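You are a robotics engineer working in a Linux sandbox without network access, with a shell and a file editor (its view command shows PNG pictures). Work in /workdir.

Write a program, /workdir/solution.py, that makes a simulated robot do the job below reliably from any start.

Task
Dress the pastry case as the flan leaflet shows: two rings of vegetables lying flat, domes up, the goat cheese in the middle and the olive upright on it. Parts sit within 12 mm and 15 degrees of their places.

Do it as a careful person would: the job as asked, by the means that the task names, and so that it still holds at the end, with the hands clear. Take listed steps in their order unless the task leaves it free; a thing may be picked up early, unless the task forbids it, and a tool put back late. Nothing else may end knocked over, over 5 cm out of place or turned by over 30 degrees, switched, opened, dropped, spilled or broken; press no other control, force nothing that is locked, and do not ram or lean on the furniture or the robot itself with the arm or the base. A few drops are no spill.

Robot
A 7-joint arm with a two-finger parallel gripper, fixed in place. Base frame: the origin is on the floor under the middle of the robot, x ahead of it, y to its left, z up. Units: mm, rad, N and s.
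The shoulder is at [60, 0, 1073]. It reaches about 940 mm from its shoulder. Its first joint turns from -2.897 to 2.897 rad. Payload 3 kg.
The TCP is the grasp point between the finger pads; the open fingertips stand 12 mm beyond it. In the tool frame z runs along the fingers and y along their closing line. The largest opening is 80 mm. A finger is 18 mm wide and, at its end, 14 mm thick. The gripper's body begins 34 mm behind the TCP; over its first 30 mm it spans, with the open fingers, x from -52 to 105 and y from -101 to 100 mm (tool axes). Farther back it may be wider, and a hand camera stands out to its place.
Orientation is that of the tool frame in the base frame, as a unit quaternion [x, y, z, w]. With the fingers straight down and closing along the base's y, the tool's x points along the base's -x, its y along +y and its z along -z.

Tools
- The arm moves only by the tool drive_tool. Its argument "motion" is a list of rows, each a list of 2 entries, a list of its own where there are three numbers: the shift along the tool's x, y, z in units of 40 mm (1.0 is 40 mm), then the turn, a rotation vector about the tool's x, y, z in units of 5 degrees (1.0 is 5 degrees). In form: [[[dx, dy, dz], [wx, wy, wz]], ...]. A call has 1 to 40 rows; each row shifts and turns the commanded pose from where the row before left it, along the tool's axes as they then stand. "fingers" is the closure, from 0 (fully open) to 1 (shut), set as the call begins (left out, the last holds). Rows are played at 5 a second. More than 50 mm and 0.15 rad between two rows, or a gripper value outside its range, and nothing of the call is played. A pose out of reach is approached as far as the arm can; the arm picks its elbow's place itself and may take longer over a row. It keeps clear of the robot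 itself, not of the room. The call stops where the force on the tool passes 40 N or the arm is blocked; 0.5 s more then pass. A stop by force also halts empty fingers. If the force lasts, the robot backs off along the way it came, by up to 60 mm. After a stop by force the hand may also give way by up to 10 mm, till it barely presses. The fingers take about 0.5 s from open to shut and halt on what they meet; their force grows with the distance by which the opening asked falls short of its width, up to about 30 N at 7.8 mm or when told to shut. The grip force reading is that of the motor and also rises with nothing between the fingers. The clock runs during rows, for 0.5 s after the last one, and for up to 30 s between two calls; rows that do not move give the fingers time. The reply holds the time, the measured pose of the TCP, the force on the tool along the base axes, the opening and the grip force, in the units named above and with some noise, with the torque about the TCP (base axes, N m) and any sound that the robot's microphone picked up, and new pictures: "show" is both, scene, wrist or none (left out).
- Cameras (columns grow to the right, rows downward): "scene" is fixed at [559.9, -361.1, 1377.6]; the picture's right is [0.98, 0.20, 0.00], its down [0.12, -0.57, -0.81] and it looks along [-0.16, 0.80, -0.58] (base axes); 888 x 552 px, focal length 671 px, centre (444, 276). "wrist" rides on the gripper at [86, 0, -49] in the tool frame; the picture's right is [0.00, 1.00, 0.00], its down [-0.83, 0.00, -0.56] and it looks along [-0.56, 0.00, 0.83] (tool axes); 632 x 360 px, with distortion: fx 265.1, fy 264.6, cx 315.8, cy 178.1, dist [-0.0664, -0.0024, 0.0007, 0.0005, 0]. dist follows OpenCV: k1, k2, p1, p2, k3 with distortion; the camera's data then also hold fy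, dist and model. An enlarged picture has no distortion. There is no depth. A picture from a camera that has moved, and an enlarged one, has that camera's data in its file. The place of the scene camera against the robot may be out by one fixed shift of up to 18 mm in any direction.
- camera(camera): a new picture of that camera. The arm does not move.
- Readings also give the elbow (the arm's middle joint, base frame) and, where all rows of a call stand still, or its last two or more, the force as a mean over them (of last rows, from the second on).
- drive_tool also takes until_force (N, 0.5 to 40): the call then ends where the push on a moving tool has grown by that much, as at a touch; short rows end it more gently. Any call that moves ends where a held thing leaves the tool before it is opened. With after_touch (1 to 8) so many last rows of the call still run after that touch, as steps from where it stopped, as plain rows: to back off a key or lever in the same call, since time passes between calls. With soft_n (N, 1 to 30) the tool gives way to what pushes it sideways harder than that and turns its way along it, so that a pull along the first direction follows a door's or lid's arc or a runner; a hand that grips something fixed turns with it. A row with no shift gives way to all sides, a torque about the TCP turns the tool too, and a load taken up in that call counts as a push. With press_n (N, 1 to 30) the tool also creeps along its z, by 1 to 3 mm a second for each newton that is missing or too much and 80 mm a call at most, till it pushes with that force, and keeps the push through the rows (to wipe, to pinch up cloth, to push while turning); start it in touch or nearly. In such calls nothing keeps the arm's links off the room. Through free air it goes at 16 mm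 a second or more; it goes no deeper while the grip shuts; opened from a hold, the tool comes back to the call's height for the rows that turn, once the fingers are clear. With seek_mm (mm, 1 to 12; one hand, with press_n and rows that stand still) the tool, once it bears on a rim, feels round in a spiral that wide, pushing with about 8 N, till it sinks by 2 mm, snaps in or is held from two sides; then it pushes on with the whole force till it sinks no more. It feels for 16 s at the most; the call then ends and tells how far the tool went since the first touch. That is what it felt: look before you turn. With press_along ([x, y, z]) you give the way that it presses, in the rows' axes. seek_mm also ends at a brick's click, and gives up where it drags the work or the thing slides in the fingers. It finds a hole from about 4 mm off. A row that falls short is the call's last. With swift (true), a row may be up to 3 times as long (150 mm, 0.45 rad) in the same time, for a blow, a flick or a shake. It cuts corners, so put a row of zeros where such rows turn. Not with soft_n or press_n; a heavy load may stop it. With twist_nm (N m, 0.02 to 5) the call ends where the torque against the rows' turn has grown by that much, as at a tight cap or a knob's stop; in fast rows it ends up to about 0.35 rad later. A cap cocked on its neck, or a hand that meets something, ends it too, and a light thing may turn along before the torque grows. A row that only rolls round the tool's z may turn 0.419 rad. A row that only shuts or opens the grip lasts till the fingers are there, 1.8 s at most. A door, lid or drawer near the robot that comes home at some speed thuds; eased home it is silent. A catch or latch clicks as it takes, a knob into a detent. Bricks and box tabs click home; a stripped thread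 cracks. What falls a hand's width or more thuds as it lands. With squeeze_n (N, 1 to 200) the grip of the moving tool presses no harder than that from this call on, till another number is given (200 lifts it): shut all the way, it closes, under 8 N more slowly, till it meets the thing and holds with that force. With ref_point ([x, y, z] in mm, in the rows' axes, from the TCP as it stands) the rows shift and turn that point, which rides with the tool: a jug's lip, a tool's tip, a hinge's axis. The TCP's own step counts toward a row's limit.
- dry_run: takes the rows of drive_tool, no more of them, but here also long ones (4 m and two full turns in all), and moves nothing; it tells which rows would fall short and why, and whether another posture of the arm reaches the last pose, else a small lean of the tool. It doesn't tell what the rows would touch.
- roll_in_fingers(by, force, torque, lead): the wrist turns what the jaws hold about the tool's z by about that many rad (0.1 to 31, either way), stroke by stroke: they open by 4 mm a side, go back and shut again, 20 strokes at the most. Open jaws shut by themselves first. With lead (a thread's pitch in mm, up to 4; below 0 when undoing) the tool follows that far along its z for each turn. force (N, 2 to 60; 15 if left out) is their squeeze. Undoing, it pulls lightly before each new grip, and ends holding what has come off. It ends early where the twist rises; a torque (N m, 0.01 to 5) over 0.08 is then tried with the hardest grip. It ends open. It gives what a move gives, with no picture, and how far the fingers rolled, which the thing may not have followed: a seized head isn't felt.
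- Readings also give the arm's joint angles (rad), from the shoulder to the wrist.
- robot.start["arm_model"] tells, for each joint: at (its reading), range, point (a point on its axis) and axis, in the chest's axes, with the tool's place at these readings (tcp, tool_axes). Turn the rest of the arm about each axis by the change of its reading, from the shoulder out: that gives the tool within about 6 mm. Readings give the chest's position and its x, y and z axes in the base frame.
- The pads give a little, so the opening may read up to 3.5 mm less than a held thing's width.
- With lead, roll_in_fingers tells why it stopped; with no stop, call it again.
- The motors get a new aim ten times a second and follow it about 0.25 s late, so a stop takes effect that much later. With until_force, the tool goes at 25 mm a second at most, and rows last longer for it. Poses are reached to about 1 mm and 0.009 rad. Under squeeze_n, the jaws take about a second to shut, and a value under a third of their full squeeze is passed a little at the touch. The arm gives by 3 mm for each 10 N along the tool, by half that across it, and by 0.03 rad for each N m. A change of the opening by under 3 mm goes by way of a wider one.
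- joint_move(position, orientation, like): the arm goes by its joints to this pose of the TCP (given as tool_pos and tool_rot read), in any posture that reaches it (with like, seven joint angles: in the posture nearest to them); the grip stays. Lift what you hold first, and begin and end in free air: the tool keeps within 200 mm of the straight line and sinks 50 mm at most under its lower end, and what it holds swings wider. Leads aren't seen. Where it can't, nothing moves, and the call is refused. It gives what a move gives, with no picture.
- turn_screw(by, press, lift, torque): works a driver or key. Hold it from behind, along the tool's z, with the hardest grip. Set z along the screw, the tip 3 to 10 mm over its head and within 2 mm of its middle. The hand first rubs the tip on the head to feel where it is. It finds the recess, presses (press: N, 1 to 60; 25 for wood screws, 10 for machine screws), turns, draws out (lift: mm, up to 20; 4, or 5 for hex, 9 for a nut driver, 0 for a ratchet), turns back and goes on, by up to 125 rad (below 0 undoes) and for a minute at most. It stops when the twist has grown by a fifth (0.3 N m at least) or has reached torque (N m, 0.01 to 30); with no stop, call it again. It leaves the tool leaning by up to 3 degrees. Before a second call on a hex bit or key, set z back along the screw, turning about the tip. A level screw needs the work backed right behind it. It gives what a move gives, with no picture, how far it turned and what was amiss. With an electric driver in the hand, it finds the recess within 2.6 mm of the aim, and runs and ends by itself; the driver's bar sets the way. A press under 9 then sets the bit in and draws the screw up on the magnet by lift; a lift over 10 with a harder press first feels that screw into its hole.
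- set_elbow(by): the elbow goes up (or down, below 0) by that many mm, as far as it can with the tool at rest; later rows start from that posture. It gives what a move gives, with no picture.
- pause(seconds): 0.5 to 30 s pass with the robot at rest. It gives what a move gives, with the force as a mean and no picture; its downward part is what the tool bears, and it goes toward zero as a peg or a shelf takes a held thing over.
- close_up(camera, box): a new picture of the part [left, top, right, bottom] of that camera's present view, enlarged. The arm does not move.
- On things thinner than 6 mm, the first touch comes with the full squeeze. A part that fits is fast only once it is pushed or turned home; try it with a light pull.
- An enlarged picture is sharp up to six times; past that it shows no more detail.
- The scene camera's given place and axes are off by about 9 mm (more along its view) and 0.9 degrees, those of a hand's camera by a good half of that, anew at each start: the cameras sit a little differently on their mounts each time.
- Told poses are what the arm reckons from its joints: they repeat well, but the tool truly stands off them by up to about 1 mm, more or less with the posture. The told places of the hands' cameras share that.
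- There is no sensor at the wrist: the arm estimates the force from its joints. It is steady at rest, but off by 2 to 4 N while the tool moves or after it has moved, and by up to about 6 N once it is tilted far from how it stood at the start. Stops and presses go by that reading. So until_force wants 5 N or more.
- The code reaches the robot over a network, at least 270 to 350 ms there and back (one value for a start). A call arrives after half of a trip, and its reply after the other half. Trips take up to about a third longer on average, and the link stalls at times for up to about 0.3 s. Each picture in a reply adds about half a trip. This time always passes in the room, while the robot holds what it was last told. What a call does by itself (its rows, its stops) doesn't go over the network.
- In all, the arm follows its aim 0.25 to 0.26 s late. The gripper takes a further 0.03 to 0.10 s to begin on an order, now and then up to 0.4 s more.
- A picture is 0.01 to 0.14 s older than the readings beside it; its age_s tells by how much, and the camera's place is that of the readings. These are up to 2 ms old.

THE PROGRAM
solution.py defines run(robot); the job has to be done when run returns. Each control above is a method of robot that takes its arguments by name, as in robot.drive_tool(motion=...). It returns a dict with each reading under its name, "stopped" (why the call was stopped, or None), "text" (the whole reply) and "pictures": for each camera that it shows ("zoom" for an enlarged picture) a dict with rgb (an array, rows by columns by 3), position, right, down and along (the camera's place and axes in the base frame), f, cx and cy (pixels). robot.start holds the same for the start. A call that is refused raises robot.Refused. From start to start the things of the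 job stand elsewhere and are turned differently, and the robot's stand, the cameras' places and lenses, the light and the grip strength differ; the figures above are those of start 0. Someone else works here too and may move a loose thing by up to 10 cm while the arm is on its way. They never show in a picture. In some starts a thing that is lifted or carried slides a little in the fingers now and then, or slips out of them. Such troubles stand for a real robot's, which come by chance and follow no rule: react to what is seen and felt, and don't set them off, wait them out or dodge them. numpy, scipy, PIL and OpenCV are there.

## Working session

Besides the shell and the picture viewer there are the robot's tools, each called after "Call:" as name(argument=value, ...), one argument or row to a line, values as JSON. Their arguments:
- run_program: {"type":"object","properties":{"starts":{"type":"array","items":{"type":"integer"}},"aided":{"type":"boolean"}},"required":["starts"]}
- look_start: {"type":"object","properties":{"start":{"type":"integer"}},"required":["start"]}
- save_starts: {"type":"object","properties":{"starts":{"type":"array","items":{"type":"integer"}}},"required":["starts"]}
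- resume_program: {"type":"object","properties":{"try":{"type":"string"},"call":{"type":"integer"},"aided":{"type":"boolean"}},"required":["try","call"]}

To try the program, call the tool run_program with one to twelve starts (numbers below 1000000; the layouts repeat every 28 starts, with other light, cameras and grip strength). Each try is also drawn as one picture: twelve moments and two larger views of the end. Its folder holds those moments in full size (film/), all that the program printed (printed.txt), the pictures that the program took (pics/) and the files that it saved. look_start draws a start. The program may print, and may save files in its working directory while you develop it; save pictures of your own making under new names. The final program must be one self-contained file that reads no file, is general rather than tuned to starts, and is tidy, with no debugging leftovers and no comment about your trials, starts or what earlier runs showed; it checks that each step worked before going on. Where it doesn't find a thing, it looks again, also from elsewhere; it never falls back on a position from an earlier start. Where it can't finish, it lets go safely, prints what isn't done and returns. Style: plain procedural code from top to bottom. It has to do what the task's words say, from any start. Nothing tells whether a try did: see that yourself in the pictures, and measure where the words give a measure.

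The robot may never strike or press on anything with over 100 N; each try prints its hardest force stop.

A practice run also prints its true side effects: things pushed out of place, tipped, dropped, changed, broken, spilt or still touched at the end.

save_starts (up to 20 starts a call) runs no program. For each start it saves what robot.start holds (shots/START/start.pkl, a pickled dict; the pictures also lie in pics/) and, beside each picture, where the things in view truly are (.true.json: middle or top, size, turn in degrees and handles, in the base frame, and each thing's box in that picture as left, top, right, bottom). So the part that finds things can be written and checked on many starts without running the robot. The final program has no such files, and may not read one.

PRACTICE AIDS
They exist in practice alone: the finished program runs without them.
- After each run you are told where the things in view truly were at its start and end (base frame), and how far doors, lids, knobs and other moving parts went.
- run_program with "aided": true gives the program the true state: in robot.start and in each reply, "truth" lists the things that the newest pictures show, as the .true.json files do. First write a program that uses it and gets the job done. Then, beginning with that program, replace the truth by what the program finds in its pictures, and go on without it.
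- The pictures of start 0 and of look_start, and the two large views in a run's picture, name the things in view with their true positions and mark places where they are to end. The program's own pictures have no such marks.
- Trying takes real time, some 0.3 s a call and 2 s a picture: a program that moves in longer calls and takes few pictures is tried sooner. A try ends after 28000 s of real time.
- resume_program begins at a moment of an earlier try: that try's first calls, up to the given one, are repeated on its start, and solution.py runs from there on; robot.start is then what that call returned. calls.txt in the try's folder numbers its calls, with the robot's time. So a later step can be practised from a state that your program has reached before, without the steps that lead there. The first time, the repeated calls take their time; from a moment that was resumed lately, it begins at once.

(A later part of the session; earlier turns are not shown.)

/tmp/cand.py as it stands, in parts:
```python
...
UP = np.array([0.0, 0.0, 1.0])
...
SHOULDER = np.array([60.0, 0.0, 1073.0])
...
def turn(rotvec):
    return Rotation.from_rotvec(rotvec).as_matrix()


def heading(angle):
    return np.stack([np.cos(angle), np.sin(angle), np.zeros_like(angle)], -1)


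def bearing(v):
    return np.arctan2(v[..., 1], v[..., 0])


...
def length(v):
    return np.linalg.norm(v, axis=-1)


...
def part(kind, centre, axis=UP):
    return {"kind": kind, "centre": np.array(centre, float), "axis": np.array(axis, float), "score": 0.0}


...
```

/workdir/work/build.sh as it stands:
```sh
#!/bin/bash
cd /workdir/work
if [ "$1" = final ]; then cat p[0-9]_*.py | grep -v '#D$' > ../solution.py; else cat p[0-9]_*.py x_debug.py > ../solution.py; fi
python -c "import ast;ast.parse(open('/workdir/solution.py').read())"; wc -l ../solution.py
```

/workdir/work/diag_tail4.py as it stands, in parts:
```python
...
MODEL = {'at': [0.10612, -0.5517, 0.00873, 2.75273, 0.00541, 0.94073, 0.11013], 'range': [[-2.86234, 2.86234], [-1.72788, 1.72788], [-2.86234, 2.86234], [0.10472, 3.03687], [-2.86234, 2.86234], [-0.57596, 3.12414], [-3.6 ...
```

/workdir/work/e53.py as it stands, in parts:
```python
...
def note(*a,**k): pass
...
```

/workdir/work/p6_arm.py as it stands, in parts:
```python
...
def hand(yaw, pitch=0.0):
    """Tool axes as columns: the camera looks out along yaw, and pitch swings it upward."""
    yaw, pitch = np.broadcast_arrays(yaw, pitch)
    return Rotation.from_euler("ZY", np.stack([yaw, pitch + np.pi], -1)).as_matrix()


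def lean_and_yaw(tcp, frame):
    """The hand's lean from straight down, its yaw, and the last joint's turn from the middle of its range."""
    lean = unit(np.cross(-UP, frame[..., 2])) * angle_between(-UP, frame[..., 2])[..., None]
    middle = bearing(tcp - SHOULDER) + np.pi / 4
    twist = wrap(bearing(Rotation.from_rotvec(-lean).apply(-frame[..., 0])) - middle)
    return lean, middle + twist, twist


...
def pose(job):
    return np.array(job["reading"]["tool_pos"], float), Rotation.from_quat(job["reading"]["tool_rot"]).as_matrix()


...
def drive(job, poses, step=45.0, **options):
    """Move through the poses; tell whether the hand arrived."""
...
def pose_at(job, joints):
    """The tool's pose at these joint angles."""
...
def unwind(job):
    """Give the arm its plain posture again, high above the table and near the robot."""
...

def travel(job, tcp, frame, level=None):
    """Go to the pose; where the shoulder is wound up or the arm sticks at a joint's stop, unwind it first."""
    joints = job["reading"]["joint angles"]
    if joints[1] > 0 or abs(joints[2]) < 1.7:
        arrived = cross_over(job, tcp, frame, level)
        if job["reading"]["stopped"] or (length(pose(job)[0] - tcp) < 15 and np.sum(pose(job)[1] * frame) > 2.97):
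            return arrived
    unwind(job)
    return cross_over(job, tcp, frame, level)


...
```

```bash
cd /workdir/work; cat diag_tail4.py; wc -l p*.py; diff <(cat /tmp/solution_0620.py) /tmp/cand.py
```

```text
def state(tag, r):
    print(tag, r.get("clock"), r.get("tool_pos"), r.get("joint angles"), "elbow", r.get("elbow"), "w", r.get("width"), "| stopped:", r.get("stopped"), [l for l in r["text"].split("\n") if "reach" in l or "short" in l])

class Spy:
    def __init__(s, robot): s.robot, s.Refused, s.start = robot, robot.Refused, {"arm_model": MODEL}
    def __getattr__(s, name):
        def call(**k):
            try: r = getattr(s.robot, name)(**k)
            except s.Refused as e:
                print("refused", name, e); raise
            state(name, r); return r
        return call

def run(robot):
    robot = Spy(robot)
    r = robot.pause(seconds=0.5)
    a = -np.pi / 2
    job = {"robot": robot, "reading": r, "things": [], "case": part("case", np.array([580., -90, 788])),
           "board": {"centre": np.array([580., -90, 762]), "angle": a, "half": np.array([428., 163]), "axes": np.array([heading(a), heading(a + np.pi / 2), UP])},
           "leaflet": {"foot": np.array([860., -90, 750]), "angle": a}}
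    goal = (np.array([606.0, -135.0, 820.0]), hand(-1.05, -0.27))
    print(travel(job, *goal, 820.0))
    print("-- far and leaned")
    print(travel(job, np.array([800., -380, 830]), hand(2.7, 0.55)))
    unwind(job)
    print("-- out of reach")
    print(travel(job, np.array([820., -480, 900]), hand(-0.5)))
    print("-- near and leaned outward")
    print(travel(job, np.array([400., 160, 850]), hand(0.07, -0.5)))
    print(travel(job, *goal, 820.0))

MODEL = {'at': [0.10612, -0.5517, 0.00873, 2.75273, 0.00541, 0.94073, 0.11013], 'range': [[-2.86234, 2.86234], [-1.72788, 1.72788], [-2.86234, 2.86234], [0.10472, 3.03687], [-2.86234, 2.86234], [-0.57596, 3.12414], [-3.64774, 2.07694]], 'point': [[60.0, 0.0, 0.0], [60.0, 0.0, 0.0], [-104.7, -17.5, 269.1], [-34.9, -9.4, 312.4], [321.7, 30.5, 152.7], [321.7, 30.5, 152.7], [409.2, 40.2, 45.7]], 'axis': [[0.0, 0.0, 1.0], [-0.1058, 0.9944, 0.0], [-0.5212, -0.0555, 0.8516], [-0.1132, 0.9936, -0.0045], [0.803, 0.0888, -0.5893], [-0.11, 0.9939, -0.0002], [-0.0002, -0.0002, -1.0]], 'slides': [False, False, False, False, False, False, False], 'tcp': [409.2, 40.2, -54.3], 'tool_axes': [[-1.0, -0.0001, 0.0002], [-0.0001, 1.0, -0.0002], [-0.0002, -0.0002, -1.0]]}
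  153 p1_head.py
  255 p2_see.py
   91 p3_cal.py
  103 p4_room.py
  193 p5_parts.py
  216 p6_arm.py
  148 p7_plan.py
  469 p8_main.py
    1 prof.py
 1629 total
900c900
<         if job["reading"]["stopped"]:
---
>         if job["reading"]["stopped"] or length(pose(job)[0] - places[:first + 41][-1]) > 15:
910a911,950
> def pose_at(job, joints):
>     """The tool's pose at these joint angles."""
>     model = job["robot"].start["arm_model"]
>     tcp, frame = np.array(model["tcp"]), np.array(model["tool_axes"]).T
>     for angle, at, point, axis in reversed(list(zip(joints, model["at"], model["point"], model["axis"]))):
>         swing = turn(np.multiply(axis, angle - at))
>         tcp, frame = point + swing @ (tcp - point), swing @ frame
>     return tcp + job["reading"]["chest position"], frame
> 
> 
> def change_posture(job, tcp, frame, joints):
>     """Go to the pose in the posture nearest to these joint angles; where the arm finds no way, it stays."""
>     try:
>         job["reading"] = job["robot"].joint_move(position=tcp.tolist(), like=[float(angle) for angle in joints],
>                                                  orientation=Rotation.from_matrix(frame).as_quat().tolist())
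>     except job["robot"].Refused:
>         pass
> 
> 
> def unwind(job):
>     """Give the arm its plain posture again, high above the table and near the robot."""
>     tcp, frame = pose(job)
>     out, (_, yaw, twist) = bearing(tcp - SHOULDER), lean_and_yaw(tcp, frame)
>     level = job["board"]["centre"][2] + 220
>     high = np.append(tcp[:2], max(tcp[2], level))
>     # A wrist that has bent over backward can rise only with the fingers pointing outward.
>     for lean in (0.0, 0.35, 0.7):
>         if drive(job, [(high, turn(-lean * heading(out + np.pi / 2)) @ frame)]):
>             break
>     near = np.append(SHOULDER[:2], high[2]) + 400 * heading(out)
>     drive(job, [(near, pose(job)[1])])
>     if pose(job)[0][2] < level - 60:
>         return
>     joints = list(job["reading"]["joint angles"])
>     if joints[5] < 0.4:
>         joints[5] = 0.5
>         change_posture(job, *pose_at(job, joints), joints)
>     change_posture(job, near, hand(yaw), [out, -0.3, 0.0, 2.6, 0.0, 0.8, -np.pi / 4 - twist])
> 
> 
911a952,962
>     """Go to the pose; where the shoulder is wound up or the arm sticks at a joint's stop, unwind it first."""
>     joints = job["reading"]["joint angles"]
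>     if joints[1] > 0 or abs(joints[2]) < 1.7:
>         arrived = cross_over(job, tcp, frame, level)
>         if job["reading"]["stopped"] or (length(pose(job)[0] - tcp) < 15 and np.sum(pose(job)[1] * frame) > 2.97):
>             return arrived
>     unwind(job)
>     return cross_over(job, tcp, frame, level)
> 
> 
> def cross_over(job, tcp, frame, level):
```

```bash
cd /workdir; for n in 031 032 033 034 035; do echo == $n; cut -c1-260 runs/${n}_start26/printed.txt | head -30; done; ls work; cat work/diag_tail3.py 2>/dev/null | head -60
```

```text
== 031
start [398.3, 159.7, 817.5] [-1.874, -0.216, 2.356, 2.925, -0.15, -0.201, 0.593] elbow [153.1, 102.2, 1369.1] force [-0.7, 2.3, 0.9] | stopped: None
drive True [599.8, -45.1, 829.9] [-2.623, -0.438, 2.627, 2.386, 0.319, 0.164, 0.356] elbow [253.0, 63.1, 1329.0] force [-0.1, 1.7, 2.0] | stopped: None
clock: 704.5
tool_pos: [599.8, -45.1, 829.9]
tool_rot: [0.293, 0.947, -0.037, 0.127]
force: [-0.1, 1.7, 2.0]
ft_torque: [-0.25, 0.0, -0.07]
width: 32.2
grip_force: 3.2
joint angles: [-2.623, -0.438, 2.627, 2.386, 0.319, 0.164, 0.356]
elbow: [253.0, 63.1, 1329.0]
joints allow a turn about the tool's z of: [2.269, -4.363]
chest position: [0.0, -0.1, 1072.9]
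chest axes: [[1.0, 0.0, 0.0001], [0.0, 1.0, 0.0001], [-0.0001, -0.0001, 1.0]]
drive True [599.8, -44.8, 829.9] [-2.574, -0.45, 2.588, 2.386, 0.361, 0.157, 0.332] elbow [252.9, 71.0, 1327.0] force [0.5, 1.3, 1.1] | stopped: None
clock: 705.7
tool_pos: [599.8, -44.8, 829.9]
tool_rot: [0.291, 0.947, -0.041, 0.132]
force: [0.5, 1.3, 1.1]
ft_torque: [-0.08, 0.07, -0.1]
width: 32.2
grip_force: 3.6
joint angles: [-2.574, -0.45, 2.588, 2.386, 0.361, 0.157, 0.332]
elbow: [252.9, 71.0, 1327.0]
joints allow a turn about the tool's z of: [2.269, -4.363]
chest position: [0.0, -0.1, 1072.9]
chest axes: [[1.0, 0.0, 0.0], [0.0, 1.0, 0.0], [0.0, 0.0, 1.0]]
every row is in reach
every row is in reach
elbow [599.8, -44.9, 829.9] [-2.7, -0.419, 2.679, 2.398, 0.12, 0.141, 0.513] elbow [252.9, 50.0, 1332.1] force [0.7, 1.6, 0.0] | stopped: None
== 032
start 702.0 [398.6, 159.6, 817.4] [-1.874, -0.216, 2.356, 2.925, -0.15, -0.201, 0.593] elbow [152.9, 102.1, 1368.9] w 32.2 | stopped: None []
drive True 705.1 [606.1, -134.3, 820.0] [-2.562, -0.602, 2.431, 2.26, 0.543, 0.295, 0.527] elbow [282.0, 80.9, 1298.0] w 32.2 | stopped: None []
drive True 706.3 [605.7, -135.1, 819.6] [-2.532, -0.62, 2.405, 2.258, 0.571, 0.302, 0.511] elbow [283.0, 87.9, 1295.1] w 32.2 | stopped: None []
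drive True 707.6 [606.0, -134.7, 820.4] [-2.52, -0.625, 2.395, 2.255, 0.613, 0.311, 0.478] elbow [283.0, 90.9, 1294.0] w 32.2 | stopped: None []
near 710.2 [448.7, -95.5, 961.8] [-1.187, -0.463, 0.983, 2.658, 0.531, 0.827, 0.415] elbow [86.1, 118.0, 1375.9] w 32.2 | stopped: None []
unwound 712.8 [448.3, -95.6, 961.5] [-0.241, -0.272, -0.002, 2.684, 0.0, 0.731, 0.806] elbow [54.0, 0.9, 1399.9] w 32.2 | stopped: None []
clock: 712.8
tool_pos: [448.3, -95.6, 961.5]
tool_rot: [0.501, 0.866, 0.0, 0.0]
force: [1.4, 0.9, 2.4]
ft_torque: [-0.11, 0.15, 0.06]
width: 32.2
grip_force: 2.9
joint angles: [-0.241, -0.272, -0.002, 2.684, 0.0, 0.731, 0.806]
elbow: [54.0, 0.9, 1399.9]
chest position: [0.0, -0.1, 1072.9]
chest axes: [[1.0, 0.0, 0.0], [0.0, 1.0, 0.0], [0.0, 0.0, 1.0]]
drive True 714.9 [605.6, -135.5, 820.0] [-0.138, 0.438, -0.115, 2.262, -0.524, 0.3, 1.307] elbow [265.1, -38.0, 1324.0] w 32.2 | stopped: None []
drive True 718.0 [398.0, 159.1, 817.7] [0.487, 0.178, -0.25, 2.684, -1.745, 0.01, 1.918] elbow [188.0, 44.9, 1369.9] w 32.2 | stopped: None []
drive True 721.1 [605.5, -135.8, 819.0] [-0.124, 0.44, -0.129, 2.264, -0.496, 0.291, 1.285] elbow [265.8, -35.9, 1323.9] w 32.2 | stopped: None []
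drive True 725.9 [399.9, 163.5, 857.3] [-0.017, -0.017, 0.476, 2.751, -0.14, 0.483, -0.613] elbow [128.1, 37.2, 1389.9] w 32.2 | stopped: None []
drive True 729.0 [399.1, 160.2, 817.5] [0.134, 0.176, 0.093, 2.693, -1.712, 0.052, 1.848] elbow [194.1, 26.1, 1369.9] w 32.2 | stopped: None []
drive True 732.1 [604.2, -136.8, 821.3] [-0.295, 0.433, 0.03, 2.251, -0.66, 0.33, 1.4] elbow [259.0, -57.9, 1325.0] w 32.2 | stopped: None []
== 033
pause 707.4 [445.1, 89.9, 815.9] [-2.018, -0.627, 2.012, 2.527, -1.667, -0.578, 2.089] elbow [220.1, 161.2, 1308.1] w 32.2 | stopped: None []
drive_tool 708.7 [446.7, 86.6, 818.7] [-2.014, -0.625, 1.997, 2.532, -1.658, -0.581, 2.08] elbow [219.0, 160.1, 1309.0] w 32.2 | stopped: None ['out of reach, approached as far as the arm can: row 2 (row 2: joint 6, 7 at its end (1 is at the shoulder); short b
False
drive_tool 709.8 [445.7, 87.0, 824.1] [-1.997, -0.6, 1.977, 2.55, -1.655, -0.571, 2.065] elbow [213.8, 155.9, 1315.1] w 32.2 | stopped: None ['out of reach, approached as far as the arm can: row 1 (row 1: joint 6, 7 at its end (1 is at the shoulder); short by 
drive_tool 711.8 [447.6, 86.3, 961.6] [-1.035, -0.398, 0.929, 2.758, -1.655, -0.457, 1.939] elbow [77.9, 99.9, 1382.9] w 32.2 | stopped: None []
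drive_tool 713.0 [450.5, 87.1, 962.6] [-1.042, -0.394, 0.937, 2.745, -1.667, -0.454, 1.957] elbow [78.9, 99.0, 1384.1] w 32.2 | stopped: None []
refused joint_move it found no way there; nothing moved
drive_tool 714.9 [479.4, 45.6, 934.0] [-1.609, -0.471, 1.407, 2.627, -1.655, -0.569, 2.075] elbow [146.1, 127.9, 1361.1] w 32.2 | stopped: None ['out of reach, approached as far as the arm can: row 2 (row 2: joint 6, 7 at its end (1 is at the shoulder); short 
False
== 034
pause 707.4 [445.1, 89.9, 815.9] [-2.018, -0.627, 2.012, 2.527, -1.667, -0.578, 2.089] elbow [220.1, 161.2, 1308.1] w 32.2 | stopped: None []
drive_tool 709.5 [444.4, 89.8, 961.4] [-0.904, -0.356, 0.806, 2.777, -1.649, -0.408, 1.908] elbow [72.0, 81.1, 1389.0] w 32.2 | stopped: None []
same refused joint_move it found no way there; nothing moved
far refused joint_move it found no way there; nothing moved
high refused joint_move it found no way there; nothing moved
farhigh refused joint_move it found no way there; nothing moved
mid refused joint_move it found no way there; nothing moved
keep7 refused joint_move it found no way there; nothing moved
drive_tool 712.9 [444.3, 89.1, 960.7] [-1.182, -0.63, 1.11, 2.749, -1.637, -0.576, 2.066] elbow [68.8, 172.9, 1350.1] w 32.2 | stopped: None ['out of reach, approached as far as the arm can: row 2 (row 2: joint 6, 7 at its end (1 is at the shoulder); short by 
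after bend refused joint_move it found no way there; nothing moved
drive_tool 714.4 [459.8, 66.6, 946.1] [-1.353, -0.597, 1.23, 2.71, -1.613, -0.569, 2.063] elbow [102.9, 167.9, 1349.9] w 32.2 | stopped: None ['out of reach, approached as far as the arm can: row 1 (row 1: joint 6, 7 at its end (1 is at the shoulder); short by
False
== 035
pause 707.4 [445.1, 89.9, 815.9] [-2.018, -0.627, 2.012, 2.527, -1.667, -0.578, 2.089] elbow [220.1, 161.2, 1308.1] w 32.2 | stopped: None []
drive_tool 709.5 [444.7, 89.7, 961.6] [-0.918, -0.356, 0.82, 2.765, -1.681, -0.412, 1.939] elbow [73.0, 82.1, 1389.0] w 32.2 | stopped: None []
tiny[453.  67. 954.] joint_move 710.7 [453.3, 67.8, 953.0] [-0.922, -0.36, 0.822, 2.779, -1.637, -0.304, 1.894] elbow [72.8, 82.9, 1389.1] w 32.2 | stopped: None []
q7[453.  67. 953.] refused joint_move it found no way there; nothing moved
plain refused joint_move it found no way there; nothing moved
q6[ 469. -108.  961.] joint_move 713.6 [469.5, -107.9, 960.8] [-0.871, -0.34, 0.771, 2.779, -1.639, 0.522, 1.883] elbow [71.9, 74.9, 1390.9] w 32.2 | stopped: None []
plain joint_move 716.9 [451.7, 91.7, 965.5] [0.223, -0.279, 0.007, 2.681, 0.003, 0.73, 0.412] elbow [51.9, -0.9, 1399.1] w 32.2 | stopped: None []
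drive_tool 719.5 [605.5, -136.1, 820.7] [0.014, 0.445, -0.253, 2.278, -0.353, 0.264, 1.183] elbow [268.0, -18.0, 1324.0] w 32.2 | stopped: None []
True
base.py
build.sh
cal.pkl
d.py
diag_tail.py
diag_tail2.py
diag_tail3.py
diag_tail4.py
e1.py
e10.py
e11.py
e12.py
e13.py
e14.py
e15.py
e16.py
e17.py
e18.py
e19.py
e2.py
e20.py
e21.py
e22.py
e23.py
e24.py
e25.py
e26.py
e27.py
e28.py
e29.py
e3.py
e30.py
e31.py
e32.py
e33.py
e34.py
e35.py
e36.py
e37.py
e38.py
e39.py
e4.py
e40.py
e41.py
e42.py
e43.py
e44.py
e45.py
e46.py
e47.py
e48.py
e49.py
e5.py
e50.py
e51.py
e52.py
e53.py
e54.py
e55.py
e56.py
e57.py
e58.py
e59.py
e6.py
e60.py
e61.py
e62.py
e63.py
e64.py
e65.py
e66.py
e67.py
e68.py
e7.py
e70.py
e71.py
e72.py
e73.py
e74.py
e75.py
e76.py
e77.py
e8.py
e9.py
edges.pkl
fk.py
job010.pkl
leaf.png
leaf.py
leafb.png
lg.sh
lib.py
m0.png
m12.png
m4.png
m8.png
mont.py
mount0.pkl
mount10.pkl
mount12.pkl
mount13.pkl
mount3.pkl
mount4.pkl
mount6.pkl
mount8.pkl
mount9.pkl
mounts.pkl
o1.txt
o2.txt
p1_head.py
p2_see.py
p3_cal.py
p4_room.py
p5_parts.py
p6_arm.py
p7_plan.py
p8_main.py
prof.py
r170.pkl
rp.py
sub.py
summ.py
t.png
t2.png
things0.pkl
things10.pkl
things12.pkl
things13.pkl
things3.pkl
things4.pkl
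things6.pkl
things8.pkl
things9.pkl
tile.py
x_cal.py
x_debug.py
x_resume.py
x_s3.py
x_stage1.py
x_stage2.py

def state(tag, r):
    print(tag, r.get("clock"), r.get("tool_pos"), r.get("joint angles"), "elbow", r.get("elbow"), "w", r.get("width"), "| stopped:", r.get("stopped"), [l for l in r["text"].split("\n") if "reach" in l or "short" in l])

class Spy:
    def __init__(s, robot): s.robot, s.Refused = robot, robot.Refused
    def __getattr__(s, name):
        def call(**k):
            try: r = getattr(s.robot, name)(**k)
            except s.Refused as e:
                print("refused", name, e); raise
            state(name, r); return r
        return call

def run(robot):
    robot = Spy(robot)
    r = robot.pause(seconds=0.5)
    a = -np.pi / 2
    job = {"robot": robot, "reading": r, "things": [], "case": part("case", np.array([580., -90, 788])),
           "board": {"centre": np.array([580., -90, 762]), "angle": a, "half": np.array([428., 163]), "axes": np.array([heading(a), heading(a + np.pi / 2), UP])},
           "leaflet": {"foot": np.array([860., -90, 750]), "angle": a}}
    goal = (np.array([606.0, -135.0, 820.0]), hand(-1.05, -0.27))
    tcp, frame = pose(job)
    out, (_, yaw, twist) = bearing(tcp - SHOULDER), lean_and_yaw(tcp, frame)
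    high = np.append(tcp[:2], 962.0)
    drive(job, [(high, turn(-0.35 * heading(out + np.pi / 2)) @ frame)])
    q0 = job["reading"]["joint angles"]
    def jm(tag, p, F, like):
        print(tag, end=" ")
        try:
            job["reading"] = robot.joint_move(position=[float(v) for v in p], orientation=Rotation.from_matrix(F).as_quat().tolist(), **({"like": [float(v) for v in like]} if like is not None else {}))
            return True
        except robot.Refused:
            return False
    M = MODEL
    def fk(q):
        p = np.array(M["tcp"]); A = np.array(M["tool_axes"]).T
        for i in range(6, -1, -1):
            r = turn(np.array(M["axis"][i]) * (q[i] - M["at"][i])); o = np.array(M["point"][i])
            p = o + r @ (p - o); A = r @ A
        return p + [0, 0, 1073], A
    plain = [out, -0.28, 0, 2.68, 0, 0.73, -np.pi / 4 - twist]
    for tag, change in (("tiny", {5: -0.3}), ("q7", {6: 0.3}), ("q6", {5: 0.5}), ("q5", {4: 0.0}), ("q13", {0: out, 2: 0.0}), ("q7", {6: 0.3}), ("q6", {5: 0.5}), ("q5", {4: 0.0})):
        q = list(job["reading"]["joint angles"])
        if all(abs(q[i] - v) < 0.05 for i, v in change.items()):
            continue
        for i, v in change.items():
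            q[i] = v
        jm(tag + str(fk(q)[0].round()), *fk(q), q)
        if tag != "tiny" and jm("plain", *fk(plain), plain):
            break
    print(cross_over(job, *goal, 820.0))

MODEL = {'at': [0.10612, -0.5517, 0.00873, 2.75273, 0.00541, 0.94073, 0.11013], 'range': [[-2.86234, 2.86234], [-1.72788, 1.72788], [-2.86234, 2.86234], [0.10472, 3.03687], [-2.86234, 2.86234], [-0.57596, 3.12414], [-3.64774, 2.07694]], 'point': [[60.0, 0.0, 0.0], [60.0, 0.0, 0.0], [-104.7, -17.5, 269.1], [-34.9, -9.4, 312.4], [321.7, 30.5, 152.7], [321.7, 30.5, 152.7], [409.2, 40.2, 45.7]], 'axis': [[0.0, 0.0, 1.0], [-0.1058, 0.9944, 0.0], [-0.5212, -0.0555, 0.8516], [-0.1132, 0.9936, -0.0045], [0.803, 0.0888, -0.5893], [-0.11, 0.9939, -0.0002], [-0.0002, -0.0002, -1.0]], 'slides': [False, False, False, False, False, False, False], 'tcp': [409.2, 40.2, -54.3], 'tool_axes': [[-1.0, -0.0001, 0.0002], [-0.0001, 1.0, -0.0002], [-0.0002, -0.0002, -1.0]]}
```

```bash
cd /workdir; cat work/p8_main.py
```

```text
# ---------------------------------------------------------------- getting to know the table

def rough_case(job):
    """Find the case roughly with the scene camera, or else by sweeping the hand camera round."""
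    heights = np.arange(600, 920, 20)

    def search(view):
        balance([view])
        return spot_case([view], np.zeros(3), 1100, heights)

    best = search(make_view(job["robot"].start["pictures"]["scene"]))
    tcp, frame = pose(job)
    level = max(tcp[2], SHOULDER[2] + 30)
    drive(job, [(np.append(tcp[:2], level), frame)], fingers=0.0)
    for angle in bearing(tcp) + np.array([0.0, 0.6, -0.6, 1.2, -1.2]):
        if best[0] > 0.75:
            break
        drive(job, [(heading(angle) * 480 + level * UP, hand(angle, 0.2))])
        views = [snap(job), make_view(job["robot"].camera(camera="scene")["pictures"]["scene"])]
        best = max(best, *map(search, views), key=lambda found: found[0])
    return best[1] if best[0] > 0.45 else None


def overview(job, centre, swing):
    """Four views of the table from well above everything on it."""
    out = bearing(centre) + swing
    views = []
    for along, back, yaw, pitch in ((0, -80, 0.0, 0.3), (-170, -80, 0.15, 0.25),
                                    (0, 40, 0.0, 0.0), (170, -80, -0.15, 0.25)):
        frame = hand(out + yaw, pitch)
        tcp = centre + back * heading(out) + along * heading(out - np.pi / 2) + 330 * UP
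        while strain(tcp, frame) > 0.5 and length(tcp[:2]) > 300:
            tcp -= 10 * heading(bearing(tcp))
        drive(job, [(tcp, frame)])
        views.append(snap(job))
    return views


def map_table(job, views, filling):
    """Settle the case, the board and the leaflet; tell whether all three were seen."""
    job["case"] = fit(views, part("case", filling + RIM_OVER_FILLING * UP), [25, 12, 6, 4], LEVEL)
    centre = job["case"]["centre"] - (RIM_OVER_FILLING + FILLING_OVER_BOARD) * UP
    board = find_board(views, centre, bearing(centre) - np.pi / 2, np.radians(np.arange(-45, 46)), 4.0)
    job["board"] = find_board(views, board["centre"], board["angle"], np.radians(np.arange(-1.5, 1.6, 0.25)), 1.5)
    job["leaflet"] = find_leaflet(views, job["board"])
    note("table", show(job["case"]), job["board"]["centre"], job["board"]["half"] * 2, "%.2f %.3f leaflet %.2f" % (np.degrees(job["board"]["angle"]), job["board"]["score"], job["leaflet"]["score"]))  #D
    return job["case"]["score"] > 0.4 and job["board"]["score"] > 0.012 and job["leaflet"]["score"] > 0.3


def facing(job):
    """The direction in which someone at the table faces it."""
    return job["board"]["angle"] + np.pi / 2


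def survey(job, variant=0):
    """Views that cover the board and the table round it; each variant looks from other angles."""
    board = job["board"]
    swing, slant = 0.5 * ((variant + 1) % 3 - 1), 0.3 + 0.25 * (variant % 2)
    views = []
    for along, back, yaw in ((-350, -100, 1.4), (-330, 110, 0.4), (-110, 170, 0.0), (110, 170, 0.0), (350, 110, -0.4),
                             (370, -100, -1.2), (220, -170, 0.0), (0, -170, 0.0), (-220, -170, 0.0)):
        spot = board["centre"] + np.array([along, back, 0]) @ board["axes"]
        views.append(look(job, spot, 260, facing(job) + yaw + swing, slant, 0.1))
    return views


def take_full_stock(job, views):
    board = job["board"]
    take_stock(job, views, board["centre"] + 35 * board["axes"][1], board["half"] + [110, 80])
    note("stock", *map(show, sorted(job["things"], key=lambda t: t["kind"])))  #D


def set_mount(job, views, solution):
    """Adopt a solution for the camera's mount and the filling's height; tell whether the table still shows."""
    job["mount"] = solution[:6]
    note("mount", solution[:3], solution[3:6] * 1000, solution[6:])  #D
    for view in views:
        aim_view(view, job["mount"])
    rise = solution[6] + RIM_OVER_FILLING - job["case"]["centre"][2]
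    for thing in job["things"]:
        thing["centre"] = thing["centre"] + rise * UP
    return map_table(job, views, np.append(job["case"]["centre"][:2], solution[6]))


def study_mount(job):
    """Calibrate on the filling's speckle or, where glare blots that out, on the board's grain; None if both fail."""
    board = job["board"]
    end = np.copysign(270.0, (board["centre"] - job["case"]["centre"]) @ board["axes"][0]) * board["axes"][0]
    for spot, over in ((job["case"]["centre"] - RIM_OVER_FILLING * UP, 0.0),
                       (board["centre"] + end, -FILLING_OVER_BOARD), (board["centre"] - end, -FILLING_OVER_BOARD)):
        views = [look(job, spot, height, facing(job) + yaw, slant, pitch)
                 for height, yaw, slant, pitch in CALIBRATION_VIEWS]
        calibration = calibrate(views, spot, over)
        if calibration:
            return views, *calibration
        find_case(job)
    return None


def get_bearings(job):
    """Find the case, the board and the leaflet, calibrate the hand camera and list the parts."""
    for swing in (0.0, 0.3, -0.3):
        centre = rough_case(job)
        if centre is None:
            return False
        high = overview(job, centre, swing)
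        job["gains"] = job["gains"] * balance(high)
        rim = find_rim(high, centre, 250, centre[2] + np.arange(-90, 60, 8))
        study = map_table(job, high, rim["centre"] - (RIM_OVER_FILLING + 3) * UP) and study_mount(job)
        if not study:
            continue
        close, solution, pairs = study
        if not set_mount(job, high + close, solution):
            continue
        views = high + close + survey(job)
        take_full_stock(job, views)
        pairs += match_parts(views, [thing for thing in job["things"] if tilt(thing) < 0.01], solution[6])
        set_mount(job, views, solve_mount(pairs, solution, 1.0)[0])
        take_full_stock(job, views)
        check_case(job)
        if job["case"]["score"] > 0.4:
            return True
    return False


def find_case(job):
    """Look down on the case and follow it if it has moved; return the last view."""
    for height, swing in ((250, 0.0), (330, 0.5), (330, -0.8)):
        case = job["case"]
        view = look(job, case["centre"] - RIM_OVER_FILLING * UP, height, lean_and_yaw(*pose(job))[1] + swing, 0.17, 0.3)
        found = fit([view], case, [8, 5, 4], LEVEL)
        if found["score"] < 0.7:
            moved = find_rim([view], case["centre"], 320, case["centre"][2:])
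            found = moved if moved["score"] > found["score"] + 0.1 else found
        shift = found["centre"] - case["centre"]
        note("case", show(found), shift)  #D
        if found["score"] > 0.5:
            job["case"] = dict(found, centre=case["centre"] + shift * (0.3 if length(shift) < 3 else 1.0))
            if length(shift) < 10:
                break
            for thing in job["things"]:
                if length(thing["centre"] - case["centre"]) < CASE_WALL[0, 0]:
                    thing["centre"] = thing["centre"] + shift
    return view


def check_case(job, sides=0):
    """Look at the case from above, and from the sides too till every part in it has shown clearly."""
    views = [find_case(job)]
    inside = [thing for thing in job["things"] if in_case(job, thing["centre"])]
    doubtful = [thing for thing in inside if not shows(views[0], thing)]
    yaw = lean_and_yaw(*pose(job))[1]
    for yaw in sorted(facing(job) + np.array([-1.0, 0.2, 1.4]), key=lambda side: abs(side - yaw)):
        if not doubtful and len(views) > sides:
            break
        views.append(look(job, job["case"]["centre"], 170, yaw, 0.5))
        doubtful = [thing for thing in doubtful if not shows(views[-1], thing)]
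    take_stock(job, views, job["case"]["centre"], (135, 135))
    for thing in job["things"]:
        for old in inside:
            if length(thing["centre"] - old["centre"]) < 3 and max(tilt(thing), tilt(old)) < 0.01:
                thing["centre"] = 0.6 * old["centre"] + 0.4 * thing["centre"]
    note("in case", len(views), *map(show, doubtful), "|", *[show(t) for t in job["things"] if in_case(job, t["centre"]) and (t["score"] < SURE[t["kind"]] - 0.15 or tilt(t) > 0.01)], len(job["things"]))  #D


def search_round(job, spot):
    """Look about a spot from three sides for parts that have moved."""
    spot = np.append(spot[:2], ground(job, spot))
    check_case(job)
    take_stock(job, [look(job, spot, 240, facing(job) + yaw, 0.3, 0.15) for yaw in (-1.0, 0.3, 1.6)], spot, (160, 160))
    note("searched", spot, *[show(t) for t in job["things"] if length(t["centre"] - spot) < 200], len(job["things"]))  #D


# ---------------------------------------------------------------- moving one part

def case_unmoved(job, views):
    """Whether the rim, as far as these views show it, is where it is thought to be."""
    found = fit(views, job["case"], [4], LEVEL)
    return found["score"] > 0.38 or sum(len(find_edges(view, job["case"], 4)[0]) for view in views) < 14


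def holding(job, held):
    """Whether the part is still between the pads."""
    slipped = "left the tool" in (job["reading"]["stopped"] or "")
    return not slipped and held["span"] * 0.7 < job["reading"]["width"] < held["span"] + 5


def carry_level(job, held):
    """The height of the TCP at which the held part just clears the case and what lies in it."""
    return job["case"]["centre"][2] + 11 + abs(held["centre"][2]) + 0.5 * HEIGHT[held["kind"]] + (
        0.5 * RADIUS[held["kind"]] * max(abs(held["axis"][0]), length(pose(job)[1][:2, 2])))


def measure_held(view, held):
    """How the part sits between the pads, in the tool's frame, as the hand camera shows it."""
    tcp, frame = view["tool"]
    # The olive is too round to show how it is turned.
    swivel = frame[:, 1] * (held["kind"] != "olive")
    freedom = np.array([[*2 * frame[:, 0], 0, 0, 0], [*2.5 * frame[:, 2], 0, 0, 0], [0, 0, 0, *0.12 * swivel]])
    expected = dict(held, centre=tcp + frame @ held["centre"], axis=frame @ held["axis"])
    sight = unit(expected["centre"] - view["place"])
    agreement = fit([view], expected, [3, 2, 2], np.array([[*2.2 * sight, 0, 0, 0]]))["score"]
    starts = [dict(expected, axis=turn(angle * swivel) @ expected["axis"]) for angle in (0.0, -0.35, 0.35)]
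    found = max((fit([view], start, [8, 5, 4, 3, 2, 2], freedom) for start in starts), key=lambda f: f["score"])
    # One picture tells little about the distance along the line of sight.
    centre = found["centre"] - 0.7 * sight * (sight @ (found["centre"] - expected["centre"]))
    seen = dict(found, centre=(centre - tcp) @ frame, axis=found["axis"] @ frame)
    note("held %.2f -> %.2f" % (agreement, found["score"]), held["centre"], seen["centre"] - held["centre"], "turn %.0f" % np.degrees(np.cross(held["axis"], seen["axis"])[1]))  #D
    return seen if found["score"] > max(1.5 * agreement, 0.35) else held


def approach(job, thing):
    """Look at the part from two sides and hover over it; the part as now seen and the grip for it, or None."""
    kind, spot = thing["kind"], thing["centre"]
    grip = plan_grip(job, thing)
    yaw = lean_and_yaw(*grip["pose"])[1] if grip else facing(job)
    side = yaw - np.sign(yaw - bearing(spot) - np.pi / 4) * 1.2
    if length(spot - SHOULDER) > LONG_REACH:
        # So far out, only a look from the robot's side is slanted enough to show the part's height.
        side = bearing(spot)
    views = [look(job, spot, 150, side, 0.45, 0.1)]
    if kind in ("cheese", "olive") or not shows(views[0], thing):
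        views.append(look(job, spot, 150, side + 0.6, 0.1, 0.1))
    hover, mind_case = None, length(spot - job["case"]["centre"]) < 300
    for _ in range(5):
        if mind_case and not case_unmoved(job, views[-1:]):
            check_case(job)
            hover, mind_case = None, False
        if hover and fit(views[-1:], thing, [4, 2.5, 2], LEVEL)["score"] < 0.3:
            job["failed"].append((*grip["pose"], 3.0))
            views = views[-1:]
        if hover or len(views) > 1:
            take_stock(job, views, spot, (75, 75))
        thing = nearest(job, kind, spot, 25)
        if thing is None:
            if tally(job["things"], kind) < COUNT[kind]:
                search_round(job, spot)
            return None
        grip = plan_grip(job, thing, grip and grip["pose"])
        if grip is None:
            return None
        tcp, frame = grip["pose"]
        if hover and length(tcp + 55 * UP - hover[0]) < 12 and np.sum(frame * hover[1]) > 2.9:
            return thing, grip
        hover = (tcp + 55 * UP, frame)
        if not travel(job, *hover):
            job["failed"].append((tcp, frame, 10.0))
        views.append(snap(job))
    return None


def pick_up(job, thing, grip):
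    """Grip the part and lift it; how it sits in the hand, or None if it is not there."""
    tcp, frame = grip["pose"]
    set_fingers(job, grip["width"])
    arrived = (drive(job, [(tcp - 16 * frame[:, 2] + 14 * UP, frame)], 20.0)
               and drive(job, [(tcp - 16 * frame[:, 2], frame), (tcp, frame)], 5.0, until_force=TOUCH))
    now, axes = pose(job)
    held = dict(thing, centre=(thing["centre"] - now) @ axes * [1, 0, 1], axis=thing["axis"] @ axes, span=grip["span"])
    held["axis"] = unit(held["axis"] * ([0, 1, 0] if abs(held["axis"][1]) > 0.7 else [1, 0, 1]))
    if arrived:
        set_fingers(job, 0.0, squeeze_n=SQUEEZE)
        note("shut", job["reading"]["width"], job["reading"]["grip_force"], job["reading"]["force"])  #D
    if not (arrived and holding(job, held)):
        job["failed"].append((tcp, frame, 4.0 if arrived else 8.0))
        withdraw(job, grip["width"])
        return None
    job["things"] = without(job["things"], thing)
    drive(job, [(np.append(now[:2], max(carry_level(job, held), now[2] + 25)), axes)], 14.0)
    return measure_held(snap(job), held) if holding(job, held) else None


def withdraw(job, width):
    """Open the fingers this far, lift them clear and open them fully."""
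    set_fingers(job, width)
    tcp, frame = pose(job)
    drive(job, [(tcp + 12 * UP, frame), (tcp + 42 * UP, frame)], 10.0)
    set_fingers(job, 80.0)


def set_down(job, held, choose):
    """Carry the held part to where choose plans it and let go; tell whether it got there in the hand."""
    plan = choose(job, held)
    for _ in range(4):
        if plan is None:
            break
        tcp, frame = plan["pose"]
        level = max(carry_level(job, held), tcp[2] + 12)
        arrived = travel(job, np.append(tcp[:2], level), frame, level)
        if not holding(job, held):
            return False
        view = snap(job)
        seen = measure_held(view, held)
        if not case_unmoved(job, [view]):
            check_case(job)
        elif seen is held and arrived:
            break
        held, plan = seen, choose(job, seen)
    if not holding(job, held):
        return False
    if plan is None:
        tcp, frame = pose(job)
        plan = {"pose": (np.append(tcp[:2], ground(job, tcp) + 20), frame), "width": held["span"] + 4, "foot": None}
    drive(job, [plan["pose"]], 5.0, until_force=TOUCH)
    note("down", pose(job)[0] - plan["pose"][0], job["reading"]["force"], job["reading"]["width"])  #D
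    if not holding(job, held):
        return False
    if pose(job)[0][2] > plan["pose"][0][2] + 7 and choose is not plan_parking:
        return set_down(job, held, plan_parking)
    if plan["foot"] is not None:
        job["things"].append(flat_at(held["kind"], plan["foot"], plan["foot"][2]))
    withdraw(job, plan["width"])
    return True


def roll_over(job, held):
    """Roll an overturned dome over the board like a wheel between the pads, till it tips on to its cut face."""
    kind, spot = held["kind"], free_spots(job, 110)[0]
    way = np.copysign(1.0, held["axis"][0])
    frame, level = hand(bearing(spot), 0.25 * way), carry_level(job, held)
    stroke = way * 3.0 * RADIUS[kind] * heading(bearing(spot))
    hub = held["centre"] - held["axis"] * (HEIGHT[kind] / 2 - 2)
    start = spot - stroke / 2 + (RADIUS[kind] - 2.5) * UP - frame @ hub
    end = spot + stroke / 2 + (FINGERTIP + 3) * UP
    start[2] = max(start[2], end[2])
    if (travel(job, np.append(start[:2], level), frame, level)
            and drive(job, [(start + 7 * UP, frame)], 5.0, until_force=TOUCH)):
        drive(job, [(start, frame), (end, frame)], 2.5)
        note("rolled", job["reading"]["force"], job["reading"]["width"], snap(job) and 0)  #D
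    withdraw(job, held["span"] + 10)


def move_part(job, thing, choose):
    """One attempt at taking the part and setting it down where choose plans it."""
    chosen = approach(job, thing)
    if chosen is None:
        job["failed"].append((thing["centre"], np.eye(3), 0.0))
        return
    held = pick_up(job, *chosen)
    if held and held["kind"] in DOMES and held["axis"][2] > -0.3:
        roll_over(job, held)
    elif held and set_down(job, held, choose):
        check_case(job)
        return
    spot, frame = pose(job)
    note("LOST OR MISSED", spot, job["reading"]["width"])  #D
    travel(job, spot + 30 * UP, frame)
    set_fingers(job, 80.0)
    search_round(job, spot)


def nudge(job, thing):
    """Push the part gently with the shut fingers to where it can be gripped, and look where it has gone."""
    push = plan_push(job, thing)
    if push is None:
        return
    start, end, frame = push
    set_fingers(job, 0.0)
    if travel(job, start + 25 * UP, frame) and drive(job, [(start, frame)], 2.0, until_force=TOUCH):
        drive(job, [(end, frame)], 1.2, until_force=TOUCH)
    tcp = pose(job)[0]
    drive(job, [(tcp + 4 * unit(start - end), frame), (tcp + 40 * UP, frame)], 10.0)
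    set_fingers(job, 80.0)
    search_round(job, thing["centre"])


def dig_out(job, kind, spot):
    """Make room for the fingers round a part that is hemmed in, and park it."""
    for _ in range(5):
        thing = nearest(job, kind, spot, 50)
        if thing is None:
            return
        if plan_grip(job, thing):
            move_part(job, thing, plan_parking)
            return
        beside = [other for other in neighbours(job, thing) if plan_grip(job, other)]
        note("dig", show(thing), *map(show, beside))  #D
        if beside:
            move_part(job, min(beside, key=lambda other: length(other["centre"] - thing["centre"])), plan_parking)
        else:
            nudge(job, thing)


# ---------------------------------------------------------------- the recipe

def places(job):
    """Every place in the leaflet's order: the kind, the spot under it, and the spot to aim for."""
    filling = job["case"]["centre"] - RIM_OVER_FILLING * UP
    result = []
    for kind, radius, angles in RECIPE:
        foot = filling + (HEIGHT["cheese"] * UP if kind == "olive" else 0.0)
        for way in heading(job["board"]["angle"] + np.radians(angles)):
            result.append((kind, foot + radius * way, foot + (radius + FINGER_ROOM.get(kind, 0.0)) * way))
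    return result


def occupant(job, kind, foot):
    """The part that sits properly at this place, if there is one."""
    thing = nearest(job, kind, foot + HEIGHT[kind] / 2 * UP, 9.5)
    return thing if thing and tilt(thing) < 0.17 else None


def fill_place(job, index, tries):
    """One attempt at bringing a part to the place with this number, or at clearing the way for that."""
    kind, _, aim = places(job)[index]
    loose = without(job["things"], *[occupant(job, *place[:2]) for place in places(job)])
    spare = [thing for thing in loose if thing["kind"] == kind]
    in_way = [thing for thing in without(loose, *spare) if length(thing["centre"] - aim) < 46]
    if not (spare or in_way) or tries % 4 == 3:
        set_fingers(job, 80.0)
        check_case(job)
        take_full_stock(job, survey(job, tries + 1))
        return

    def bother(thing):
        distance = length(thing["centre"] - aim)
        failures = sum(length(thing["centre"] - place) < 30 for place, _, _ in job["failed"])
        return distance * (distance > 60) + 150 * failures

    def choose(job, held):
        plan = plan_release(job, held, places(job)[index][2], 0.0 if kind == "olive" else 6.0, 9)
        square = abs(held["axis"][0]) < 0.12
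        if plan and not crosswise(held) and plan["lift"] < 4 and plan["gap"] > (-1.5 if square else 2.0) and (
                kind != "olive" or abs(held["axis"][0]) < 0.4):
            return plan
        return plan_parking(job, held)

    thing = min(in_way or spare, key=bother)
    if tries and plan_grip(job, thing) is None:
        job["failed"].append((thing["centre"], np.eye(3), 0.0))
        dig_out(job, thing["kind"], thing["centre"])
    else:
        move_part(job, thing, plan_parking if in_way else choose)


def dress(job):
    """Fill the places in order till a close look finds them all filled; return the numbers of those that are not."""
    tries = np.zeros(sum(COUNT.values()), int)
    checked = False
    while True:
        empty = [i for i, (kind, foot, _) in enumerate(places(job)) if occupant(job, kind, foot) is None]
        going_on = empty and tries[empty[0]] < TRIES_PER_PLACE and tries.sum() < TRIES_IN_ALL
        if going_on:
            note("=== place", empty[0], places(job)[empty[0]][0], "try", tries[empty[0]], "clock", job["reading"]["clock"], job=job)  #D
            fill_place(job, empty[0], tries[empty[0]])
            tries[empty[0]] += 1
        elif checked:
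            return empty
        else:
            check_case(job, 3)
            note("final", *["%s %.1f" % (show(occupant(job, k, f)), length((occupant(job, k, f)["centre"] - f)[:2])) for k, f, _ in places(job) if occupant(job, k, f)])  #D
        checked = not going_on


def run(robot):
    job = {"robot": robot, "reading": robot.start, "mount": np.zeros(6), "gains": np.ones(3),
           "things": [], "failed": []}
    if not get_bearings(job):
        print("Not done: the case, the board or the leaflet could not be made out; nothing was touched.")
        return
    empty = dress(job)
    centre = job["case"]["centre"]
    travel(job, centre - 180 * heading(facing(job)) + 260 * UP, hand(facing(job)))
    if empty:
        print("Not done: no part sits properly at the place of:", ", ".join(places(job)[i][0] for i in empty))
    else:
        print("The flan is dressed.")
```

```bash
cd /workdir/work; python3 - <<'E'
import re
s=open('p6_arm.py').read()
a=s.index('def change_posture'); b=s.index('def travel(job')
new='''def unwind(job):
    """Lift the hand and give the arm its plain posture again, in small steps of its joints."""
    tcp, frame = pose(job)
    out, twist = bearing(tcp - SHOULDER), lean_and_yaw(tcp, frame)[2]
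    level = job["board"]["centre"][2] + 220
    high = np.append(tcp[:2], max(tcp[2], level))
    # A wrist that has bent over backward can rise only with the fingers pointing outward.
    for lean in (0.0, 0.35, 0.7):
        if drive(job, [(high, turn(-lean * heading(out + np.pi / 2)) @ frame)]) or pose(job)[0][2] > level - 40:
            break
    drive(job, [(high - max(length((high - SHOULDER)[:2]) - 520, 0) * heading(out), pose(job)[1])])
    for _ in range(12):
        joints = np.array(job["reading"]["joint angles"])
        note("unwind", pose(job)[0], joints)  #D
        change = [out, -0.25, 0.0, 2.65, 0.0, 0.8, -np.pi / 4 - twist] - joints
        if max(abs(change)) < 0.3 or pose(job)[0][2] < level - 60:
            break
        change *= min(0.6 / max(abs(change)), 1.0)
        if joints[5] < 0.3:
            # The camera can pass the forearm only once the wrist is bent forward.
            change[5:] = 0.4, np.clip(change[6], -0.1, 0.1)
        tcp, frame = pose_at(job, joints + change)
        try:
            job["reading"] = job["robot"].joint_move(position=[tcp[0], tcp[1], max(tcp[2], level)],
                                                     orientation=Rotation.from_matrix(frame).as_quat().tolist(),
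                                                     like=(joints + change).tolist())
        except job["robot"].Refused:
            break


'''
open('p6_arm.py','w').write(s[:a]+new+s[b:])
E
./build.sh final; cp ../solution.py /tmp/cand.py
cat > diag_tail5.py <<'E'

def state(tag, r):
    print(tag[:5], np.round(r.get("tool_pos")), np.round(r.get("joint angles"), 2).tolist(), r.get("stopped") or "", "short" * ("short" in r["text"]))

class Spy:
    def __init__(s, robot): s.robot, s.Refused, s.start = robot, robot.Refused, {"arm_model": MODEL}
    def __getattr__(s, name):
        def call(**k):
            try: r = getattr(s.robot, name)(**k)
            except s.Refused as e:
                print("refused", name, e, np.round(k.get("like", 0), 2), np.round(k.get("position", 0))); raise
            state(name, r); return r
        return call

def run(robot):
    robot = Spy(robot)
    r = robot.pause(seconds=0.5)
    a = -np.pi / 2
    job = {"robot": robot, "reading": r, "things": [], "case": part("case", np.array([580., -90, 788])),
           "board": {"centre": np.array([580., -90, 762]), "angle": a, "half": np.array([428., 163]), "axes": np.array([heading(a), heading(a + np.pi / 2), UP])},
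           "leaflet": {"foot": np.array([860., -90, 750]), "angle": a}}
    goal = (np.array([606.0, -135.0, 820.0]), hand(-1.05, -0.27))
    print(travel(job, *goal, 820.0))
    print("-- far and leaned")
    print(travel(job, np.array([800., -380, 830]), hand(2.7, 0.55)))
    unwind(job)
    print("-- out of reach")
    print(travel(job, np.array([820., -480, 900]), hand(-0.5)))
    print("-- near and leaned outward")
    print(travel(job, np.array([400., 160, 850]), hand(0.07, -0.5)))
    unwind(job)
    print(travel(job, *goal, 820.0))

E
grep '^MODEL' diag_tail4.py >> diag_tail5.py
sed '/^def run(robot):/,$d' /tmp/cand.py > ../solution.py; cat diag_tail5.py >> ../solution.py; head -5 ../runs/030_start26/calls.txt
```

```text
1607 ../solution.py
1 2.4 s drive_tool
2 5.3 s drive_tool
3 5.7 s camera
4 7.6 s drive_tool
5 8.1 s camera
```

Call:
resume_program(
  try="030_start26",
  call=329,
)

```text
start 26: the program ran to its end; ended at 779 s after 35 calls; force stops 0; side effects: sun mushroom is still touched; picture: runs/037_start26/film.png
truly, at the start (base frame, mm): pastry case middle [580.0, -90.0, 775.0], turned -90.0 degrees; tomato half middle [484.0, 92.0, 772.0], turned -84.0 degrees; courgette round middle [464.0, 198.0, 770.0], turned 48.0 degrees; aubergine round middle [433.0, -312.0, 770.0], turned -175.0 degrees; tomato half middle [545.0, 109.0, 772.0], turned -6.0 degrees; courgette round middle [618.0, 116.0, 770.0], turned 106.0 degrees; aubergine round middle [774.0, -220.0, 758.0], turned -150.0 degrees; tomato half middle [770.0, -70.0, 760.0], turned -86.0 degrees; courgette round middle [778.0, 84.0, 758.0], turned 3.0 degrees; aubergine round middle [757.0, -305.0, 766.0], turned 157.0 degrees; tomato half middle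 [770.0, 14.0, 760.0], turned -13.0 degrees; courgette round middle [697.0, 106.0, 770.0], turned 69.0 degrees; aubergine round middle [563.0, -404.0, 770.0], turned -5.0 degrees; onion round middle [538.0, -519.0, 770.0], turned -76.0 degrees; mushroom cap middle [401.0, 160.0, 765.0], turned 95.0 degrees; onion round middle [622.0, -475.0, 770.0], turned 120.0 degrees
truly, at the end (base frame, mm): pastry case middle [580.0, -90.0, 775.0], turned -90.0 degrees; tomato half middle [484.0, -90.0, 781.0], turned -147.0 degrees; courgette round middle [529.0, -9.0, 779.0], turned 126.0 degrees; aubergine round middle [502.0, -42.0, 779.0], turned 112.0 degrees; courgette round middle [661.0, -41.0, 779.0], turned -176.0 degrees; aubergine round middle [658.0, -138.0, 779.0], turned -163.0 degrees; tomato half middle [580.0, -185.0, 781.0], turned -26.0 degrees; courgette round middle [498.0, -139.0, 779.0], turned -84.0 degrees; aubergine round middle [625.0, -11.0, 779.0], turned -101.0 degrees; tomato half middle [676.0, -89.0, 781.0], turned -13.0 degrees; courgette round middle [627.0, -173.0, 779.0], turned 4.0 degrees; aubergine round middle [537.0, -169.0, 779.0], turned -13.0 degrees; onion round middle [554.0, -133.0, 779.0], turned 12.0 degrees; mushroom cap middle [607.0, -138.0, 813.0], turned 31.0 degrees; onion round middle [554.0, -46.0, 779.0], turned 85.0 degrees; onion round middle [632.0, -90.0, 779.0], turned -96.0 degrees
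7, 2.08]  
drive [445.  89. 982.] [-1.08, -0.5, 0.96, 2.72, -1.75, -0.57, 2.08]  
refused joint_move it found no way there; nothing moved [-0.63 -0.41  0.63  2.69 -1.15 -0.17  1.98] [ 536.   90. 1061.]
drive [457.  72. 968.] [-1.25, -0.47, 1.09, 2.69, -1.72, -0.57, 2.07]  short
False
-- far and leaned
drive [ 635. -162.  900.] [-2.85, -0.65, 2.27, 1.94, -1.81, -0.57, 0.4]  short
drive [ 634. -160.  952.] [-2.86, -0.53, 2.31, 1.87, -2.11, -0.57, 0.67]  short
drive [ 560. -141.  982.] [-2.62, -0.27, 2.1, 2.13, -2.27, -0.48, 0.72]  
joint [ 620. -161. 1043.] [-2.01, -0.21, 1.57, 2.27, -1.7, -0.03, 0.59]  
joint [ 585. -217. 1060.] [-1.52, -0.22, 1.14, 2.38, -1.22, 0.37, 0.49]  
joint [ 548. -210. 1047.] [-1.12, -0.22, 0.76, 2.46, -0.88, 0.5, -0.1]  
joint [ 505. -185. 1016.] [-0.74, -0.22, 0.42, 2.53, -0.53, 0.62, -0.69]  
joint [ 462. -137.  982.] [-0.4, -0.25, 0.11, 2.61, -0.17, 0.76, -1.29]  
drive [ 800. -378.  829.] [-0.68, 1.06, 0.26, 1.28, -0.46, 0.3, -2.91]  
True
drive [ 800. -378.  982.] [-0.76, 0.8, 0.37, 1.35, -0.42, 0.5, -2.96]  
drive [ 523. -236.  981.] [-1.15, -0.07, 0.77, 2.62, 0.53, 0.03, -3.6]  
joint [ 480. -208.  986.] [-0.6, -0.21, 0.15, 2.64, 0.11, 0.43, -3.49]  
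joint [ 414. -180.  981.] [-0.44, -0.3, -0.03, 2.63, -0.01, 0.86, -3.16]  
-- out of reach
drive [ 743. -422.  915.] [-0.49, 1.26, -0.23, 0.44, 0.22, 1.46, -0.7]  short
drive [ 742. -421.  937.] [-0.5, 1.24, -0.22, 0.44, 0.21, 1.49, -0.7]  short
drive [ 743. -422.  982.] [-0.38, 0.75, -0.24, 1.31, 0.22, 0.77, -0.77]  
drive [ 503. -273.  982.] [-0.23, -0.07, -0.33, 2.52, -0.06, 0.34, -0.62]  
joint [ 398. -209.  982.] [-0.57, -0.3, 0.01, 2.63, 0.0, 0.87, -0.67]  
drive [ 740. -428.  914.] [-0.55, 1.23, -0.04, 0.5, 0.04, 1.43, -0.18]  short
False
-- near and leaned outward
drive [400. 160. 850.] [0.07, 0.23, 0.7, 2.92, 0.91, -0.57, -0.27]  
True
drive [400. 160. 982.] [0.36, -0.18, 0.36, 2.54, 2.54, -0.43, -1.99]  
drive [400. 159. 982.] [0.36, -0.18, 0.35, 2.54, 2.55, -0.43, -2.0]  
joint [ 486.  204. 1012.] [0.33, -0.2, 0.31, 2.57, 1.94, -0.02, -1.88]  
joint [ 477.  266. 1014.] [0.35, -0.21, 0.24, 2.59, 1.42, 0.38, -1.78]  
joint [ 463.  261. 1005.] [0.37, -0.22, 0.17, 2.61, 1.03, 0.5, -1.18]  
joint [443. 240. 987.] [0.38, -0.23, 0.12, 2.62, 0.63, 0.62, -0.58]  
joint [427. 200. 982.] [0.42, -0.27, 0.04, 2.62, 0.22, 0.78, 0.03]  
joint [420. 169. 982.] [0.41, -0.29, 0.03, 2.62, 0.02, 0.87, 0.36]  
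drive [ 605. -135.  820.] [0.04, 0.45, -0.28, 2.28, -0.33, 0.26, 1.16]  
True
```

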